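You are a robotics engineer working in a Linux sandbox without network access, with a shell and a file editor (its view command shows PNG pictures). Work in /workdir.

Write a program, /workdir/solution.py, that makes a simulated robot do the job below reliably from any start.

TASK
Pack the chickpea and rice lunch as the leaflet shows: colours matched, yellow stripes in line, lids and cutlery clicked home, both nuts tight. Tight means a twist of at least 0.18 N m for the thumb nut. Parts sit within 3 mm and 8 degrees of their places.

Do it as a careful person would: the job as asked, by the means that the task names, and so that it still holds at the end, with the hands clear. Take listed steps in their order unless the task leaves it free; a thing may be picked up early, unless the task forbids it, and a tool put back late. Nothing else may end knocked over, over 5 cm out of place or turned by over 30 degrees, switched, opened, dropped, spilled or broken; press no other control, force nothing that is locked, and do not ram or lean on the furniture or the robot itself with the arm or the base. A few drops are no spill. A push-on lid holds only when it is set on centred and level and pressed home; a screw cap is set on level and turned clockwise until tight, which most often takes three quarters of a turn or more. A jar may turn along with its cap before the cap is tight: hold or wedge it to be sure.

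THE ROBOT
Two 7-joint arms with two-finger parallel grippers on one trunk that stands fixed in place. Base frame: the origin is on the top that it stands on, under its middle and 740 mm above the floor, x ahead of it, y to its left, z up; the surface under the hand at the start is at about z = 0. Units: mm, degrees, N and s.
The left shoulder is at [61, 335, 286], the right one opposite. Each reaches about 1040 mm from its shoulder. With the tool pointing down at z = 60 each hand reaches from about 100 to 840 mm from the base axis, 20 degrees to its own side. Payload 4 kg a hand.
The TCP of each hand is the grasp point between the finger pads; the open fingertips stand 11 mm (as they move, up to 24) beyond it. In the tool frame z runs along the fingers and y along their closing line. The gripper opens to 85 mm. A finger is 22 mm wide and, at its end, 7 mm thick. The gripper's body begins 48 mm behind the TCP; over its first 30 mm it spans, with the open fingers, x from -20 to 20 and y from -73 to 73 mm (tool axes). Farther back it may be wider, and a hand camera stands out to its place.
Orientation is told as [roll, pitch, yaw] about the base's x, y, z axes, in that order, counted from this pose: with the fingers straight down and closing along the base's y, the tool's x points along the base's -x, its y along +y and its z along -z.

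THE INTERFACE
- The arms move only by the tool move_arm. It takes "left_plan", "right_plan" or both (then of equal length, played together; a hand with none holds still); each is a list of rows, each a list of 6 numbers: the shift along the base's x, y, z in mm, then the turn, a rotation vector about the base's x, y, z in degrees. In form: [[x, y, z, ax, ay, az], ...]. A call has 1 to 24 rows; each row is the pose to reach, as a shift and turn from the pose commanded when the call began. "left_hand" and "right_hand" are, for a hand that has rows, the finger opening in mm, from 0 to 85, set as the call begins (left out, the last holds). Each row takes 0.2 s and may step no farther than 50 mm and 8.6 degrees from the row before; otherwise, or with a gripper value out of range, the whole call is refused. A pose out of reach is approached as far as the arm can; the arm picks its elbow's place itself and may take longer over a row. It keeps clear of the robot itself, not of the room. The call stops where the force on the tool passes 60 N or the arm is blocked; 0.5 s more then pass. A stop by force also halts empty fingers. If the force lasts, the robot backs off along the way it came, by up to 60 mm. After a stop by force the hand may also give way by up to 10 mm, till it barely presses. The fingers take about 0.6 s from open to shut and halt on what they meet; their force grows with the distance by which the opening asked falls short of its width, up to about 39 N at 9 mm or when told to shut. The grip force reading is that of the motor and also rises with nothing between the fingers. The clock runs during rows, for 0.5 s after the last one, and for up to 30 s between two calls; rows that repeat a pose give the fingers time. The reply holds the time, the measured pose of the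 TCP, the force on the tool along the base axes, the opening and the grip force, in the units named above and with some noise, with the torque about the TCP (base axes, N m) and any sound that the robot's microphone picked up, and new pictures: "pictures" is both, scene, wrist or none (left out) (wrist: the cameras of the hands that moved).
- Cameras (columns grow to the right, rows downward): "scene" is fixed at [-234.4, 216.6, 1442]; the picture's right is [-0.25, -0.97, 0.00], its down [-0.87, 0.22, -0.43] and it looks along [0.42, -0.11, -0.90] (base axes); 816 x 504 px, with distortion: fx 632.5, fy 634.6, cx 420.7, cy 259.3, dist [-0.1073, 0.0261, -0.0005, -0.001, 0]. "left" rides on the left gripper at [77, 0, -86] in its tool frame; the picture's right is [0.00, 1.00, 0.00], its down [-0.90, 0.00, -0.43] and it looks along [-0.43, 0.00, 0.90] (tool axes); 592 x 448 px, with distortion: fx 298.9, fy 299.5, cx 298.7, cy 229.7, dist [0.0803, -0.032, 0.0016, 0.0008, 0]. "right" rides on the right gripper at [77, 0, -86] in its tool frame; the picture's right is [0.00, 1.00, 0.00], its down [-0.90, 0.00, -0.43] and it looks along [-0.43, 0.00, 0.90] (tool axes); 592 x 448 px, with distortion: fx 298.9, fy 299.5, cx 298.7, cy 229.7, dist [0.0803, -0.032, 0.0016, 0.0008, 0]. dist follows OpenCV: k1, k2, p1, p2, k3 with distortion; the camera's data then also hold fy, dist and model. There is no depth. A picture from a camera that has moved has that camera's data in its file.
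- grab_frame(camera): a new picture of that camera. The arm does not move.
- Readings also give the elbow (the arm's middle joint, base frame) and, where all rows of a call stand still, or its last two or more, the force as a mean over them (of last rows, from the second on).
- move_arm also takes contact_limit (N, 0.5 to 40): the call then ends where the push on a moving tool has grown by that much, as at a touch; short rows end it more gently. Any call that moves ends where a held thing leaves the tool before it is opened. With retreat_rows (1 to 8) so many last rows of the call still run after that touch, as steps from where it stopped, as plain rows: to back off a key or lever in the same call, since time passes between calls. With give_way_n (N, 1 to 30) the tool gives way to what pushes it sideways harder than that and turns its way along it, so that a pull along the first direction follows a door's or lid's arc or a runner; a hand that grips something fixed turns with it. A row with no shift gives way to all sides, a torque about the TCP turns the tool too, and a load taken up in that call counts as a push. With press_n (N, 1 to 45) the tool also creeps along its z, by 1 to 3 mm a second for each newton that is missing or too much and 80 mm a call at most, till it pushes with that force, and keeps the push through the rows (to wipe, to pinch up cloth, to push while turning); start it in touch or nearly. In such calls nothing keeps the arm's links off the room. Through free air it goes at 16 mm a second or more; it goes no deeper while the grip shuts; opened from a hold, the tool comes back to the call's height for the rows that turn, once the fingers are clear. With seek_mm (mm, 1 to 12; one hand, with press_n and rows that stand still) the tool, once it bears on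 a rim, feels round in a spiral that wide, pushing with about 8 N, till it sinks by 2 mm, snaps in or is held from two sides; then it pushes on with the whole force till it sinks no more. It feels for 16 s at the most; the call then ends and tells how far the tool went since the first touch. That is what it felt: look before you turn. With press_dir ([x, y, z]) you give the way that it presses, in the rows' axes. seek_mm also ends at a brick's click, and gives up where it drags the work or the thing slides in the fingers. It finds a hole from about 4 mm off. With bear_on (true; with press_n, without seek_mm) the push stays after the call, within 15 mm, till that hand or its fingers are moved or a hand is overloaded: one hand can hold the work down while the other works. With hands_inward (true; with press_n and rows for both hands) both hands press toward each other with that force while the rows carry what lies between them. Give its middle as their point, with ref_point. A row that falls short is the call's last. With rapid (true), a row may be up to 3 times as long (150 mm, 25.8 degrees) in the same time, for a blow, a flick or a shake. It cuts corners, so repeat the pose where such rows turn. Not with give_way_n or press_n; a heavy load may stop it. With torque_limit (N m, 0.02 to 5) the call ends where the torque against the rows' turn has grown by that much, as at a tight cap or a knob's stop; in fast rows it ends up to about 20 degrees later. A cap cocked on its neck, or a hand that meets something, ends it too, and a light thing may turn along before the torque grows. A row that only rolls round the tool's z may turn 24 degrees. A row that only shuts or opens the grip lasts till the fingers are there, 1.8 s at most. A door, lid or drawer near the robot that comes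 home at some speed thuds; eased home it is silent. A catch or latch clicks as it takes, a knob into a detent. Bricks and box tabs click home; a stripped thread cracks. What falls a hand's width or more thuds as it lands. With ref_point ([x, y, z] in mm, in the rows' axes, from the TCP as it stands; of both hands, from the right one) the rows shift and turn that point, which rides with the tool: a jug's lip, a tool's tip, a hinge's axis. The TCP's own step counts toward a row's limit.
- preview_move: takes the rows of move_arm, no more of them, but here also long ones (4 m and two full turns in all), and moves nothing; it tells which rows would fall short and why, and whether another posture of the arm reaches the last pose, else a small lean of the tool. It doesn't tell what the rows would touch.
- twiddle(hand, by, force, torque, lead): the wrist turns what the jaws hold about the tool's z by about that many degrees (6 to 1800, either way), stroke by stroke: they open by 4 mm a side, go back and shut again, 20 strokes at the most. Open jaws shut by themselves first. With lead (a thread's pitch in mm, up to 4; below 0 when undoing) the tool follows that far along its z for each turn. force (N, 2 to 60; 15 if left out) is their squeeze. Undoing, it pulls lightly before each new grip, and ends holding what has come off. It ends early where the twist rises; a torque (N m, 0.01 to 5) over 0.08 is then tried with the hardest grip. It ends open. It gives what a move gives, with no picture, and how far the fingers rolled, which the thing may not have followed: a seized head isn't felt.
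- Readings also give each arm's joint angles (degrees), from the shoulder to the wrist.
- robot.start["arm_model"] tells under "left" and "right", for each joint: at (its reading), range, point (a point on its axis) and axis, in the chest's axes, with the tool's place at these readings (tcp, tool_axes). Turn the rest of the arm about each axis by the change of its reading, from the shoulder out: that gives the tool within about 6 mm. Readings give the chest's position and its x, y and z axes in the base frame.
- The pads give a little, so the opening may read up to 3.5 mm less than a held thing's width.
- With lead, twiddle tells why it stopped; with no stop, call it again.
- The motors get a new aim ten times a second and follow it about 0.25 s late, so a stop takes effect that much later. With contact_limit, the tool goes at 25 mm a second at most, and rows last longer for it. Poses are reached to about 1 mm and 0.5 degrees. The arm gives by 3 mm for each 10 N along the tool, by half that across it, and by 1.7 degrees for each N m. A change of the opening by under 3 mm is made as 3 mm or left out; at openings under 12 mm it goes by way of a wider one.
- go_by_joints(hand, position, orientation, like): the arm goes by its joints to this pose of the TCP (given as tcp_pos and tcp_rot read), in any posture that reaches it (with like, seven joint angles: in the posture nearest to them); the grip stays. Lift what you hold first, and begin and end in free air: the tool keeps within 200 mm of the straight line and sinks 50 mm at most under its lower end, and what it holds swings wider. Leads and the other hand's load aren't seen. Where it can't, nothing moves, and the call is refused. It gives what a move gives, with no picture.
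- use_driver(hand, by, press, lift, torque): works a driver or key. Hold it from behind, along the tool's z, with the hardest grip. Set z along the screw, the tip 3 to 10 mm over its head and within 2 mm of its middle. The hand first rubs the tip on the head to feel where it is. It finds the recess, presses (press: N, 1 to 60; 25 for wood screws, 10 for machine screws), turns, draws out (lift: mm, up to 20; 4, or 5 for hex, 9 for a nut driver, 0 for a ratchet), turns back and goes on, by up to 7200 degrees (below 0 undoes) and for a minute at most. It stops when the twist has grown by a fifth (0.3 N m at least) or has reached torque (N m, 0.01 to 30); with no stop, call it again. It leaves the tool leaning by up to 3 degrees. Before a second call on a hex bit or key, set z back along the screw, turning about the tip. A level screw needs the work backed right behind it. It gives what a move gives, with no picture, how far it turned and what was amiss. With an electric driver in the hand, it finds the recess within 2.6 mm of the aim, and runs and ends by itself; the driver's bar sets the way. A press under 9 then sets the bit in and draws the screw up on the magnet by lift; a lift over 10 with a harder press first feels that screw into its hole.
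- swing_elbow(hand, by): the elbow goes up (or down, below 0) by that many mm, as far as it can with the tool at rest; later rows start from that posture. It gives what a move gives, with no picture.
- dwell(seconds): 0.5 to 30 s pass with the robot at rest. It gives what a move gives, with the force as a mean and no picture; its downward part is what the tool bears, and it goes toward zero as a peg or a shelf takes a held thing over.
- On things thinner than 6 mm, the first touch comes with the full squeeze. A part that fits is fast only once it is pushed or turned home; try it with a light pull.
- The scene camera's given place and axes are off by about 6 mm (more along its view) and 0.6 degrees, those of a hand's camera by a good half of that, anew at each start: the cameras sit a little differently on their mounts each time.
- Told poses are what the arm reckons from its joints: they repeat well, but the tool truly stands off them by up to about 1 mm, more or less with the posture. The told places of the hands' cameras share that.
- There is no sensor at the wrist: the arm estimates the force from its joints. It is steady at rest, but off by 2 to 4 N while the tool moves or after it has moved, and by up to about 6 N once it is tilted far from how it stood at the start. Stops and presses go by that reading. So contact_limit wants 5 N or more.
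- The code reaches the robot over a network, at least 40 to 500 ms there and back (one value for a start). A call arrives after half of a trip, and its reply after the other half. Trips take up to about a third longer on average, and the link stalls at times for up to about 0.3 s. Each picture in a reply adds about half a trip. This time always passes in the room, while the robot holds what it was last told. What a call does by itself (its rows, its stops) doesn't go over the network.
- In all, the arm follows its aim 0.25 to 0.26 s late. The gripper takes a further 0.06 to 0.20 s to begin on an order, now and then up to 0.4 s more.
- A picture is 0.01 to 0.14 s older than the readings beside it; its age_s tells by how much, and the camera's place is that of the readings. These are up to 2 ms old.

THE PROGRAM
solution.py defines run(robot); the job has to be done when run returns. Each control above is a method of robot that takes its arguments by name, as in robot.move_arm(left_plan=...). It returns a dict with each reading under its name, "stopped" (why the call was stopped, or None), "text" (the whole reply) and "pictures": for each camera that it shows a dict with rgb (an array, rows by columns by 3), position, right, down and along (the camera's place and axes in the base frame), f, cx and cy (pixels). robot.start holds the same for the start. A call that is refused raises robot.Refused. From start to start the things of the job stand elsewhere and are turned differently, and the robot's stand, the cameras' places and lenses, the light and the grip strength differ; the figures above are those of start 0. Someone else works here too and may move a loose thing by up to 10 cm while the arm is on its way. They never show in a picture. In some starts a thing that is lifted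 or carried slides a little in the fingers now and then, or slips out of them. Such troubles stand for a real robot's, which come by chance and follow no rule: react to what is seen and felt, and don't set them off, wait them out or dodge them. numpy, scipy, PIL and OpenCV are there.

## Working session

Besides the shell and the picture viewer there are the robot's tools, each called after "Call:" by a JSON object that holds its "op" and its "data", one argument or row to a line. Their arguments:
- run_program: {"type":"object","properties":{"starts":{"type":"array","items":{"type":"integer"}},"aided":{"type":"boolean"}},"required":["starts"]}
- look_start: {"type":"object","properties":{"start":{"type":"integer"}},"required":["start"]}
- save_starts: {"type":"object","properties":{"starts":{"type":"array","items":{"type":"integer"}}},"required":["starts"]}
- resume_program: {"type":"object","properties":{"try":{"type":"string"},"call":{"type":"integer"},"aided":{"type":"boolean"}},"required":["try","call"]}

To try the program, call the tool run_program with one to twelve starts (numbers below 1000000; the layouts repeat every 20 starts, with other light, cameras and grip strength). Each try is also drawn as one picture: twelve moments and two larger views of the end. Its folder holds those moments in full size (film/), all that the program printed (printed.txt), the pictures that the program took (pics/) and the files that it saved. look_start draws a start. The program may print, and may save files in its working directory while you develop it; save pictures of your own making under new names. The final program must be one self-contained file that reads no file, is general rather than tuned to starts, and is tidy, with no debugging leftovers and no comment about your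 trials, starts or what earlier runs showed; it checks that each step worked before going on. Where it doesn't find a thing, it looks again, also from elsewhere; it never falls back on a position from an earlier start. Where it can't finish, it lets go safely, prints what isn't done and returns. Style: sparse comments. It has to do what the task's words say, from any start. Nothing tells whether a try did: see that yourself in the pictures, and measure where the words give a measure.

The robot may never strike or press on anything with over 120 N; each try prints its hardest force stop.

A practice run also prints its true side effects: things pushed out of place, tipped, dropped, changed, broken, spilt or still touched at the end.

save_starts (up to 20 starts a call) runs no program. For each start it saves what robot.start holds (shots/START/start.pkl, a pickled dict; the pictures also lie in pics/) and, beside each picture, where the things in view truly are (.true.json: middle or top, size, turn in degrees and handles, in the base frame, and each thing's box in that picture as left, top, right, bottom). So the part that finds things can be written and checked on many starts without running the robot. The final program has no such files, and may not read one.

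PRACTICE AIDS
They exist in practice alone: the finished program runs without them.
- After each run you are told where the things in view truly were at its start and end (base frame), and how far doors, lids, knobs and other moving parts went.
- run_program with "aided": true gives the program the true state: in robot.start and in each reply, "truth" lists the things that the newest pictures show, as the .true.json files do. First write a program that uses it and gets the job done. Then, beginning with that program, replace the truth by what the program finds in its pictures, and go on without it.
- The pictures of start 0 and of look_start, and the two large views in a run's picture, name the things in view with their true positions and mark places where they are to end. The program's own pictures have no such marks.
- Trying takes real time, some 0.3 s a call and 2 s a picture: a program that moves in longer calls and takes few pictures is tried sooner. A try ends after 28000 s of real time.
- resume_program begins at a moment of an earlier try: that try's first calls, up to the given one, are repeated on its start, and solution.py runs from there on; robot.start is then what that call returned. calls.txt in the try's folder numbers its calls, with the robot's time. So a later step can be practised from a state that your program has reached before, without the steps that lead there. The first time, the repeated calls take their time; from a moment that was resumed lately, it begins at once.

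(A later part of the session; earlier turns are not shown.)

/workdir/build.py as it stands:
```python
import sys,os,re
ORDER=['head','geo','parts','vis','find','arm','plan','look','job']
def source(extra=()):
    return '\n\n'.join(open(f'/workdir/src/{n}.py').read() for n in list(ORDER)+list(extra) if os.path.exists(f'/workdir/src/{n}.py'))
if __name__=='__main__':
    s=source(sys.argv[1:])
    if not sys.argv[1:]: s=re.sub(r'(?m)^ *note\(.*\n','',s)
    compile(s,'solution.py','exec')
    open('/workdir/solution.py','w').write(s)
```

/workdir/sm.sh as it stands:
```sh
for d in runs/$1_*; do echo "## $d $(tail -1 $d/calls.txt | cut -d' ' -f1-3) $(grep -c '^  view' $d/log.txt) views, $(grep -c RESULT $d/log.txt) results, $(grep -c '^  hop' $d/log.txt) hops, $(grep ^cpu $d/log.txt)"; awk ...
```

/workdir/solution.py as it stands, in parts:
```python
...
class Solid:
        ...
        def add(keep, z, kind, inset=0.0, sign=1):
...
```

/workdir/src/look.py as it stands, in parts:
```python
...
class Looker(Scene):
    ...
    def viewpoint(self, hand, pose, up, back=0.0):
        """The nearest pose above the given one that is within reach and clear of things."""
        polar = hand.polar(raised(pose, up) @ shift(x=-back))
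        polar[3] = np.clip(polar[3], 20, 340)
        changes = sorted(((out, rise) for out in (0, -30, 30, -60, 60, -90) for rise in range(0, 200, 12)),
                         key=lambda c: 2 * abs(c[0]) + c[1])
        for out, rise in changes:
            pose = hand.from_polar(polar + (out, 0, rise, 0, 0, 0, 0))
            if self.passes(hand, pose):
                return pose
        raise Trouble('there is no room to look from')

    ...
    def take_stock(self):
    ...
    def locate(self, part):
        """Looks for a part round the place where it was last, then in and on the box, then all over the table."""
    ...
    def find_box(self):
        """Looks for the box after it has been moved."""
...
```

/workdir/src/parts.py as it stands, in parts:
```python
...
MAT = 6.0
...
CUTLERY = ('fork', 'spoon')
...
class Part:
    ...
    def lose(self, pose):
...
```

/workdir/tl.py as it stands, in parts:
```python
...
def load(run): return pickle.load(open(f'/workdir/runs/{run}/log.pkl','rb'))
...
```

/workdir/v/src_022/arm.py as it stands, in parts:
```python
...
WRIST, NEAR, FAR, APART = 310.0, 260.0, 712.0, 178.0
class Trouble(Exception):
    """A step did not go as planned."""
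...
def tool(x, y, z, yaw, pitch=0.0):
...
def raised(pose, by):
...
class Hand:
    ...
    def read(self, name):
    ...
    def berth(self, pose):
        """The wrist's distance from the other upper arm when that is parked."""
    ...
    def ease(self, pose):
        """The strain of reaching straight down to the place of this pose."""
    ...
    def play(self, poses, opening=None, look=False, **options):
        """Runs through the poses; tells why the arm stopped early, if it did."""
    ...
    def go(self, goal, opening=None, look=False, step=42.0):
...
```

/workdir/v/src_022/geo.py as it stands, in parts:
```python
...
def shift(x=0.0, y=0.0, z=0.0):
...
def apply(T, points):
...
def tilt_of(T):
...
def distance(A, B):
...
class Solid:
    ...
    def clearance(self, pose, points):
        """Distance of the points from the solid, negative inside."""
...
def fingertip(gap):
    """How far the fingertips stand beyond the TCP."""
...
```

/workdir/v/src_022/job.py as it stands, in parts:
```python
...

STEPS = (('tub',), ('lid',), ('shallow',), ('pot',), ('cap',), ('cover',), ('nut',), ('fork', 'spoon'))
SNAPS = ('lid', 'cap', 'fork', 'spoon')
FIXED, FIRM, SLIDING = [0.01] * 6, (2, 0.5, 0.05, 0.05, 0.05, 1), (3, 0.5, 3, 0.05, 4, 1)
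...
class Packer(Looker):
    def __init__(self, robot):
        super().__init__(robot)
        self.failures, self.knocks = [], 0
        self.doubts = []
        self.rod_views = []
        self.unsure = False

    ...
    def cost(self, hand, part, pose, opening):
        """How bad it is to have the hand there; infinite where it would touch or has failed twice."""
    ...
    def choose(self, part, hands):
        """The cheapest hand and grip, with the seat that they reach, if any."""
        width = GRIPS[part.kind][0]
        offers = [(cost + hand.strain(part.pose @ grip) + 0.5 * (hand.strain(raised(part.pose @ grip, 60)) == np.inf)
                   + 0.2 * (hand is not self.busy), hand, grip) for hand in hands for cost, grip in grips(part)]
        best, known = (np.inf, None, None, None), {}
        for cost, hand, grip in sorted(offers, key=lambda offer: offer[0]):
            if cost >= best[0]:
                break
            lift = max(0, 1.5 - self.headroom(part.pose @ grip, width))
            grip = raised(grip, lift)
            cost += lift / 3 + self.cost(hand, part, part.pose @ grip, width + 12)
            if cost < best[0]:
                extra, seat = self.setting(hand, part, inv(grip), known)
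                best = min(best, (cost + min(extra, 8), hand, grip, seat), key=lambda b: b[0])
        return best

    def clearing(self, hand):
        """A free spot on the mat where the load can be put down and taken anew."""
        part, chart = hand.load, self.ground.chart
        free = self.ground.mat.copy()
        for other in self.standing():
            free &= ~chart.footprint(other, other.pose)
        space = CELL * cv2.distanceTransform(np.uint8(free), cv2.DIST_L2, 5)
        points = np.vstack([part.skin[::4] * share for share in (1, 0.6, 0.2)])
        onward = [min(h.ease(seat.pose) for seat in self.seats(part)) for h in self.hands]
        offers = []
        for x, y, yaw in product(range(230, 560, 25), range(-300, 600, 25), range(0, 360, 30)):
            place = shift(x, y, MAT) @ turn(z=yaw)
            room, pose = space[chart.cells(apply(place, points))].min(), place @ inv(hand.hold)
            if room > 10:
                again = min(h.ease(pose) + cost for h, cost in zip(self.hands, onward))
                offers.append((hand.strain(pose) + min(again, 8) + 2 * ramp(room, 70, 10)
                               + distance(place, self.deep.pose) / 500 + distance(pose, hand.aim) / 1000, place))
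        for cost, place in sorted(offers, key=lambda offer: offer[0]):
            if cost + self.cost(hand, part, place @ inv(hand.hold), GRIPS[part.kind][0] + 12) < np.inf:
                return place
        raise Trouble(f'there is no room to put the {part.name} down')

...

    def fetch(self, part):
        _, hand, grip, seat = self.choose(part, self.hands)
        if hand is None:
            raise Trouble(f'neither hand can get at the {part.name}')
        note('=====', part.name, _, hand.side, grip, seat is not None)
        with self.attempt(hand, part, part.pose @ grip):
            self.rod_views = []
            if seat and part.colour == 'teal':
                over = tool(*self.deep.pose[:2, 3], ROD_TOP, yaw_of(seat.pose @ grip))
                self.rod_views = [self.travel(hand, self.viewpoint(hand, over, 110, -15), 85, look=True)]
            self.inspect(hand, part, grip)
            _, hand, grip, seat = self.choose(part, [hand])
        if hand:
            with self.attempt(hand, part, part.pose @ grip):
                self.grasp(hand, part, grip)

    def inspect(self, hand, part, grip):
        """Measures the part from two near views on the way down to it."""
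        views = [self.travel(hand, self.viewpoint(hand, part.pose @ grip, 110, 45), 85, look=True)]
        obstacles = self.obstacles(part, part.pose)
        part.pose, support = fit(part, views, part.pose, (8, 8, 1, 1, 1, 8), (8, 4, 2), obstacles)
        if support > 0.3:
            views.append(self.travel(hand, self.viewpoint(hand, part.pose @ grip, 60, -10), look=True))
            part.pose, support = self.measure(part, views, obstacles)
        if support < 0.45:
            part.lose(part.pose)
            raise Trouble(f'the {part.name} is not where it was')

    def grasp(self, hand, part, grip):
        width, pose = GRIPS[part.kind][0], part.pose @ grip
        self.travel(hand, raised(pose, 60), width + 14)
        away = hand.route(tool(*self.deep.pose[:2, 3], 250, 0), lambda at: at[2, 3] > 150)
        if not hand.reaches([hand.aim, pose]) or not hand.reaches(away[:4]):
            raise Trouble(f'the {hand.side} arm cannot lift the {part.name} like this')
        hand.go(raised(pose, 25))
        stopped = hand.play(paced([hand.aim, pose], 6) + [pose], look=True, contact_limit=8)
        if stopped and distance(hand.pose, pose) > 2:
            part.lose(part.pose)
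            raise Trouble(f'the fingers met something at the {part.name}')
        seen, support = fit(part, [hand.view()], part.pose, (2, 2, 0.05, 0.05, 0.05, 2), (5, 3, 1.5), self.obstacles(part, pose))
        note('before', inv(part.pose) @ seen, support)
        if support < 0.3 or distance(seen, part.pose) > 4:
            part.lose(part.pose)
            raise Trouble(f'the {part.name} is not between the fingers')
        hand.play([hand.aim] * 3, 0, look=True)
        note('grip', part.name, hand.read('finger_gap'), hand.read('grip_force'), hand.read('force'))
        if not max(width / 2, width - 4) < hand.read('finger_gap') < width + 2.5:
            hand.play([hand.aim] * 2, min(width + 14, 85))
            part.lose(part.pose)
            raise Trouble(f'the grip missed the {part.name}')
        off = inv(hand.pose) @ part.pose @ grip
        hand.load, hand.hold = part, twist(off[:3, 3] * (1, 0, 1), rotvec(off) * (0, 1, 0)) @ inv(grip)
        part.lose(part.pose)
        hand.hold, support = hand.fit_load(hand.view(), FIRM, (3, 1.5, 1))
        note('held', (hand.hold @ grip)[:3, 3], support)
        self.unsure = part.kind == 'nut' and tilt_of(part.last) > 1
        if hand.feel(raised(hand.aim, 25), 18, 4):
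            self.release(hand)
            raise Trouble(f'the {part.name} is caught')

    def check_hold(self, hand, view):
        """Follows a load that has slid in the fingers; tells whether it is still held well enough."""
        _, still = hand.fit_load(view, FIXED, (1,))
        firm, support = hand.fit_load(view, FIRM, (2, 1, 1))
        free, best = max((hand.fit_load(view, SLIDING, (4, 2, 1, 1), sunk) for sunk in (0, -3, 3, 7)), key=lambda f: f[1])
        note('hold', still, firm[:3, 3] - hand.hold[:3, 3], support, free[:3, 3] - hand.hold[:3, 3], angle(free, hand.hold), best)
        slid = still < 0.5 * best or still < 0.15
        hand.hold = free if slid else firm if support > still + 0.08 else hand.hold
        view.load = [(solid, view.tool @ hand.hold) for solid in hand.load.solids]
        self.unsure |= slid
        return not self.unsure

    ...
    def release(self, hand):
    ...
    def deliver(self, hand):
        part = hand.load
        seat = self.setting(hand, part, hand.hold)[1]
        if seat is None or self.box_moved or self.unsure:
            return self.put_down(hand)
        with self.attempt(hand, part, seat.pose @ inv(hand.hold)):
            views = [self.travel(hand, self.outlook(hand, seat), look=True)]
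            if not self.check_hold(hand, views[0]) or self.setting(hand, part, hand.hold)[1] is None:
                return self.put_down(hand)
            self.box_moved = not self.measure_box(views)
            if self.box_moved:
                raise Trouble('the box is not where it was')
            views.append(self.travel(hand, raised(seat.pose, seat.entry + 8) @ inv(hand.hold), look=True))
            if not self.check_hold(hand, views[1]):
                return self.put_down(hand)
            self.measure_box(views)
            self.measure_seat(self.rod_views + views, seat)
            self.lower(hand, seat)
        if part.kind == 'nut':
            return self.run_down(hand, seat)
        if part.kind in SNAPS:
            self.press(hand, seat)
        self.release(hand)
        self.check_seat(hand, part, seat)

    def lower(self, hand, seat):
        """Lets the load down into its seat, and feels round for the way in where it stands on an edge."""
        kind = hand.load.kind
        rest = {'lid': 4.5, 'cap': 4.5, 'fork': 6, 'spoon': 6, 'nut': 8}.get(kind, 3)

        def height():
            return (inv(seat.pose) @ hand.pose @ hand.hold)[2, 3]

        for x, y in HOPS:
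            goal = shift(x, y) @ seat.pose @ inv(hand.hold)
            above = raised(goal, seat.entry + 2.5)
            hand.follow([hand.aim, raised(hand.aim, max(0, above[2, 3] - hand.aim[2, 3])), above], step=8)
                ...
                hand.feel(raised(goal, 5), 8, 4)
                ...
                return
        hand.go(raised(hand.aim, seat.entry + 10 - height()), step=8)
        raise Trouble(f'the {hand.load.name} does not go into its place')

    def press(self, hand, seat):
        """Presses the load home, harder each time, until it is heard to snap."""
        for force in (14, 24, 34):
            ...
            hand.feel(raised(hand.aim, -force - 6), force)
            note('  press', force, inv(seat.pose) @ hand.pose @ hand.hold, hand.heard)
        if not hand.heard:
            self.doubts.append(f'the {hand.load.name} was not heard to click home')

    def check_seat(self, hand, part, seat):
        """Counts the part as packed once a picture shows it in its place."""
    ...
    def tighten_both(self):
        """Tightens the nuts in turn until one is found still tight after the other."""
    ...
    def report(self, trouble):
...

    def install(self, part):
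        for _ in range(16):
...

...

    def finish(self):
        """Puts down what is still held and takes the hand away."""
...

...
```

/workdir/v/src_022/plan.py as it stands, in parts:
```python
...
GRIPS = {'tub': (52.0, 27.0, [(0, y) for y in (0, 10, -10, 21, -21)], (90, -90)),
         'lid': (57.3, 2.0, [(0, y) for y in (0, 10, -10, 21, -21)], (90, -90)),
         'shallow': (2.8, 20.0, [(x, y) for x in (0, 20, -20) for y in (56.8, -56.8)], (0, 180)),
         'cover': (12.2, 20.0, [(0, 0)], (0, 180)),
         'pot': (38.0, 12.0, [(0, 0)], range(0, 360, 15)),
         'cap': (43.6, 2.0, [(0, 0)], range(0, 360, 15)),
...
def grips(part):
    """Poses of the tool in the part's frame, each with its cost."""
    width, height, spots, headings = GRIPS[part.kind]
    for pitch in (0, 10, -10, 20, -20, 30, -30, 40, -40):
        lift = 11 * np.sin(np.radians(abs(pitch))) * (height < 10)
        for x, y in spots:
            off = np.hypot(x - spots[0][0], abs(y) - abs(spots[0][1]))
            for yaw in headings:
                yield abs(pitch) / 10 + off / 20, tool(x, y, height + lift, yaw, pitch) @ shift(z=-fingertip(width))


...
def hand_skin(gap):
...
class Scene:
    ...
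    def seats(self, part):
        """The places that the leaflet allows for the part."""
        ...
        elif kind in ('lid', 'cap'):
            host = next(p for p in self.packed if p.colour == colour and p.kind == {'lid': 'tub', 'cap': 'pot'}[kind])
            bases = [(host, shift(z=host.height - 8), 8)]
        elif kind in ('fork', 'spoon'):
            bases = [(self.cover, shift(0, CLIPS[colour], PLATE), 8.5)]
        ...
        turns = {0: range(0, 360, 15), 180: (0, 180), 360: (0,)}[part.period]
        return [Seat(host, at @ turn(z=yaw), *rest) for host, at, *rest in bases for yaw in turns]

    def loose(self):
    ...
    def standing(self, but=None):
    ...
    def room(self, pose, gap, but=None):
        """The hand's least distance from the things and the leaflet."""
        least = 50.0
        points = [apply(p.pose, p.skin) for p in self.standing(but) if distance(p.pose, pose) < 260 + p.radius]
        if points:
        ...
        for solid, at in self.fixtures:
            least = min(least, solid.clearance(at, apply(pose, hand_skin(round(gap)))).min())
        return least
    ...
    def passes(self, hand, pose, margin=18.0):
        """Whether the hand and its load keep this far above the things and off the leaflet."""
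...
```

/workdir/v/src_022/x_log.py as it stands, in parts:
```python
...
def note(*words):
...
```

```bash
cd /workdir && python3 - <<'E'
def sub(f,a,b):
    s=open(f).read(); assert s.count(a)==1,(f,a,s.count(a)); open(f,'w').write(s.replace(a,b))
P='src/plan.py'; J='src/job.py'; L='src/look.py'
sub(P,'''    """Poses of the tool in the part's frame, each with its cost."""
    width, height, spots, headings = GRIPS[part.kind]
    for pitch in (0, 10, -10, 20, -20, 30, -30, 40, -40):
        lift = 11 * np.sin(np.radians(abs(pitch))) * (height < 10)
        for x, y in spots:
            off = np.hypot(x - spots[0][0], abs(y) - abs(spots[0][1]))
            for yaw in headings:
                yield abs(pitch) / 10 + off / 20, tool(x, y, height + lift, yaw, pitch) @ shift(z=-fingertip(width))
''','''    """Poses of the tool in the part's frame, each with its cost. A leaning hand takes low parts with its lower corner."""
    width, height, spots, headings = GRIPS[part.kind]
    for pitch in (0, 10, -10, 20, -20, 30, -30, 40, -40):
        lean = pitch * (height < 10)
        lift, back = 5 * np.sin(np.radians(abs(lean))), shift(6 * np.sign(lean), 0, -fingertip(width))
        for x, y in spots:
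            off = np.hypot(x - spots[0][0], abs(y) - abs(spots[0][1]))
            for yaw in headings:
                yield abs(pitch) / 10 + off / 20, tool(x, y, height + lift, yaw, pitch) @ back
''')
sub(P,'''            host = next(p for p in self.packed if p.colour == colour and p.kind == {'lid': 'tub', 'cap': 'pot'}[kind])
            bases = [(host, shift(z=host.height - 8), 8)]
        elif kind in ('fork', 'spoon'):''','''            bases = [(p, shift(z=p.height - 8), 8) for p in self.parts if p.colour == colour and p.kind in ('tub', 'pot')]
        elif kind in CUTLERY:''')
sub(P,"for host, at, *rest in bases for yaw in turns]","for host, at, *rest in bases if host in self.packed for yaw in turns]")
sub(P,'''        """The hand's least distance from the things and the leaflet."""
        least = 50.0
''','''        """The hand's least distance from the things and the leaflet, and its body's from the mat."""
        skin = hand_skin(round(gap))
        least = min(50.0, apply(pose, skin[skin[:, 2] < -10])[:, 2].min() - MAT)
''')
sub(P,"solid.clearance(at, apply(pose, hand_skin(round(gap)))).min())","solid.clearance(at, apply(pose, skin)).min())")
sub(L,"            if self.passes(hand, pose):\n                return pose","            if hand.berth(pose) > APART + 16 and self.passes(hand, pose):\n                return pose")
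sub(J,"('nut',), ('fork', 'spoon'))\nSNAPS = ('lid', 'cap', 'fork', 'spoon')","('nut',), CUTLERY)\nSNAPS = ('lid', 'cap', *CUTLERY)")
sub(J,"        self.doubts = []\n","        self.unheard, self.doubts = [], []\n")
sub(J,"grip = raised(grip, lift)","grip = raised(grip, min(lift, 2))")
sub(J,"onward = [min(h.ease(seat.pose) for seat in self.seats(part)) for h in self.hands]","onward = [min((h.ease(seat.pose) for seat in self.seats(part)), default=0) for h in self.hands]")
sub(J,'''    def fetch(self, part):
        _, hand, grip, seat = self.choose(part, self.hands)
        if hand is None:
            raise Trouble(f'neither hand can get at the {part.name}')
        note(''','''    def fetch(self, parts):
        """Goes for the easiest of the parts; tells whether a hand can get at any."""
        _, hand, grip, seat, part = min(((*self.choose(p, self.hands), p) for p in parts), key=lambda choice: choice[0])
        if hand is None:
            return False
        note(''')
sub(J,'''                self.grasp(hand, part, grip)

''','''                self.grasp(hand, part, grip)
        return True

    def make_room(self, part):
        """Takes a neighbour away from a part that no hand can get at, or else has the part looked at anew."""
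        self.failures = []
        near = [p for p in self.standing(part) if p not in self.packed
                and distance(p.pose, part.pose) < p.radius + part.radius + 30]
        note('make room', part.name, [p.name for p in near])
        if near and self.fetch(near):
            self.set_aside = True
        else:
            part.lose(part.pose)

''')
sub(J,"if stopped and distance(hand.pose, pose) > 2:","if stopped and distance(hand.pose, pose) > 5.5:")
sub(J,"hand.play([hand.aim] * 3, 0, look=True)","hand.play([raised(hand.aim, 1.5 if stopped else 0)] * 3, 0, look=True)")
sub(J,"note('before', inv(part.pose) @ seen, support)","note('before', inv(part.pose) @ seen, support, bool(stopped), distance(hand.pose, pose))")
sub(J,"self.unsure = part.kind == 'nut' and tilt_of(part.last) > 1","self.set_aside = hand.read('finger_gap') > width + 1.2 or part.kind == 'nut' and tilt_of(part.last) > 1")
sub(J,"width + 2.5:","width + 4:")
sub(J,'''        hand.hold = free if slid else firm if support > still + 0.08 else hand.hold
''','''        if slid or hand.load.period and best > support + 0.12:
            hand.hold = free
        elif support > still + 0.08:
            hand.hold = firm
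''')
sub(J,'''        if part.kind in SNAPS:
            self.press(hand, seat)
        self.release(hand)
        self.check_seat(hand, part, seat)
''','''        home = part.kind not in SNAPS or self.press(hand)
        self.release(hand)
        self.check_seat(hand, part, seat)
        if not home:
            self.unheard.append(part)
            if self.unheard.count(part) < 3:
                self.packed.remove(part)
                raise Trouble(f'the {part.name} did not click home')
            self.doubts.append(f'the {part.name} was not heard to click home')
''')
sub(J,'''    def press(self, hand, seat):
        """Presses the load home, harder each time, until it is heard to snap."""''','''    def press(self, hand):
        """Presses the load home, harder each time; tells whether it was heard to snap."""''')
sub(J,"note('  press', force, inv(seat.pose) @ hand.pose @ hand.hold, hand.heard)","note('  press', force, hand.pose @ hand.hold, hand.heard)")
sub(J,'''        if not hand.heard:
            self.doubts.append(f'the {hand.load.name} was not heard to click home')
''','''        return hand.heard
''')
sub(J,'''        hand.go(raised(hand.aim, seat.entry + 10 - height()), step=8)
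''','''        self.set_aside = True
        hand.go(raised(hand.aim, seat.entry + 10 - height()), step=8)
''')
s=open(J).read()
a=s.index('    def install('); b=s.index('    def finish(')
s=s[:a]+'''    def install(self, parts):
        """Packs one of these parts."""
        for _ in range(24):
            try:
                if self.busy.load:
                    self.deliver(self.busy)
                elif self.box_moved:
                    self.find_box()
                elif lost := [p for p in parts if p.pose is None]:
                    self.locate(lost[0])
                elif not self.fetch(parts):
                    self.make_room(parts[0])
            except (Trouble, self.robot.Refused) as trouble:
                self.report(trouble)
            if self.packed[-1] in parts:
                return
        raise Trouble(f'the {parts[0].name} could not be packed')

    def pack(self):
        self.take_stock()
        for kinds in STEPS:
            while parts := [p for p in self.loose() if p.kind in kinds]:
                self.install(parts)
            if kinds == ('nut',):
                self.tighten_both()

'''+s[b:]
s=s.replace('self.unsure','self.set_aside')
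open(J,'w').write(s)
E
grep -n "set_aside" src/job.py; python3 build.py x_log && timeout 560 python3 t7.py 2>&1 | cut -c1-220
```

```text
17:        self.set_aside = False
118:            self.set_aside = True
161:        self.set_aside = hand.read('finger_gap') > width + 1.2 or part.kind == 'nut' and tilt_of(part.last) > 1
178:        self.set_aside |= slid
179:        return not self.set_aside
223:        if seat is None or self.box_moved or self.set_aside:
270:        self.set_aside = True
0 39s red lid:2.6r10[219 318] yellow cap:3.6l20[ 181 -230] blue cap:4.4l30[ 283 -392] nut:9.2r10[499 -80] nut:10.0r20[183 233]
1 35s red tub:4.5l10[237 466] white lid:3.0r0[195  83] red lid:4.4l20[305 370] nut:11.5r30[184 277]
2 40s red tub:6.0l20[199 457] red lid:2.5r0[244 270] white lid:6.0l30[191 356] blue cap:3.4l30[ 198 -277] green cap:3.9l20[ 178 -201] nut:10.3l20[564 241]
3 40s red tub:6.5r20[182 370] white lid:2.6r0[304 283] red lid:3.9l0[303 371] yellow cap:3.3l20[ 186 -273] nut:8.4r0[182 105] fork:2.7r10[320 161]
4 33s red tub:2.6l0[356 462] red lid:3.6r10[331 330] white lid:6.6l30[190 310] nut:10.2l20[563 229]
5 32s red tub:3.0l10[274 490] white lid:2.8r0[311 280] red lid:4.5l10[311 368] orange pot:2.7r10[186 217] blue pot:3.6l20[ 183 -240] nut:17.1l40[192 350] spoon:2.6r0[186  21]
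6 38s red tub:3.6l0[253 518] white lid:4.6l10[251 345] red lid:5.8l10[252 432] green pot:2.9l10[ 159 -252] blue cap:2.6r20[144 213]
7 28s red tub:2.9l10[313 429] white lid:2.9l0[347 316] red lid:7.2l30[182 392] nut:10.2r10[183 220]
8 35s red tub:3.0l0[332 474] red lid:5.8l30[181 448] white lid:7.8r30[175 207] nut:9.5l10[563 285] fork:2.7l10[356 142]
9 55s red tub:4.7r20[178 299] red lid:4.4l10[246 476] blue cap:2.5l0[178 -14] nut:9.2l10[373  95]
10 32s red tub:5.9l20[199 468] red lid:2.6l0[349 432] white lid:3.8l0[304 334] nut:11.2r30[180 311]
11 27s white tub:2.8l10[201 539] red tub:3.9l10[255 414] red lid:3.3r0[256 327] green cap:3.3l30[ 141 -304] spoon:4.1r20[133 200]
12 29s red tub:2.5r10[175 218] white lid:3.1l10[279 495] red lid:3.7r30[267 388] yellow cap:3.0l20[ 193 -294] nut:11.3l30[194 432]
13 35s red tub:3.7l0[311 455] red lid:4.1l20[310 369] white lid:4.2r20[183 224] fork:2.5r10[323 182] spoon:3.2r0[186  54]
14 26s white tub:2.5l10[236 562] red tub:3.1l0[306 461] red lid:3.7l0[305 375] white lid:4.8r30[188 251] green cap:3.3l30[ 192 -263] nut:15.6r40[186 346]
15 45s white tub:2.6l0[358 444] orange pot:4.8r20[ 196 -391] orange cap:3.9l20[ 190 -184] yellow cap:5.3l20[ 178 -261]
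16 38s red tub:12.2l30[190 415] red lid:2.9r0[308 328] yellow cap:3.3l20[ 237 -339] nut:2.8l0[575 176] nut:9.2r10[216 258]
17 31s red tub:3.0l0[289 472] white lid:3.4l10[293 297] red lid:4.0l0[290 385] nut:11.0r30[177 395] spoon:2.7r0[187 184]
18 32s red tub:3.4l0[301 458] white lid:3.0r0[321 288] red lid:3.0r20[176 335]
19 17s red tub:5.3l20[174 504] white lid:4.1r0[303 192] red lid:6.1r10[180 190] blue pot:3.4l20[ 184 -163] green cap:5.1l30[ 177 -388] nut:2.6l0[356 331] fork:4.8r10[245 325]
```

```bash
cd /workdir && cat > src/x_fault.py <<'E'
_P2 = Packer
class Packer(_P2):
    done = set()
    def lower(s, hand, seat):
        if hand.load.kind in CUTLERY and 'c' not in s.done:
            s.done.add('c'); note('FAULT hold'); hand.hold = hand.hold @ shift(x=3.8 if hand.load.kind == 'fork' else -3.8)
        return super().lower(hand, seat)
    def fetch(s, parts):
        if parts[0].kind == 'pot' and len(parts) == 4 and 'r' not in s.done:
            s.done.add('r'); note('FAULT blocked')
            parts.sort(key=lambda a: min(distance(a.pose, p.pose) - p.radius for p in s.standing(a) if p not in s.packed))
            return False
        return super().fetch(parts)
E
python3 build.py x_log x_fault && cp solution.py v/sol_023.py
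(setsid nohup bash -c 'for i in $(seq 600); do free -m | awk "/Mem/{print \$3}"; sleep 4; done' > v/mem.txt 2>&1 &) ; sed -i 's/TROUBLE|gone|/TROUBLE|FAULT|make room|gone|/' sm.sh
```

```text
(no output)
```

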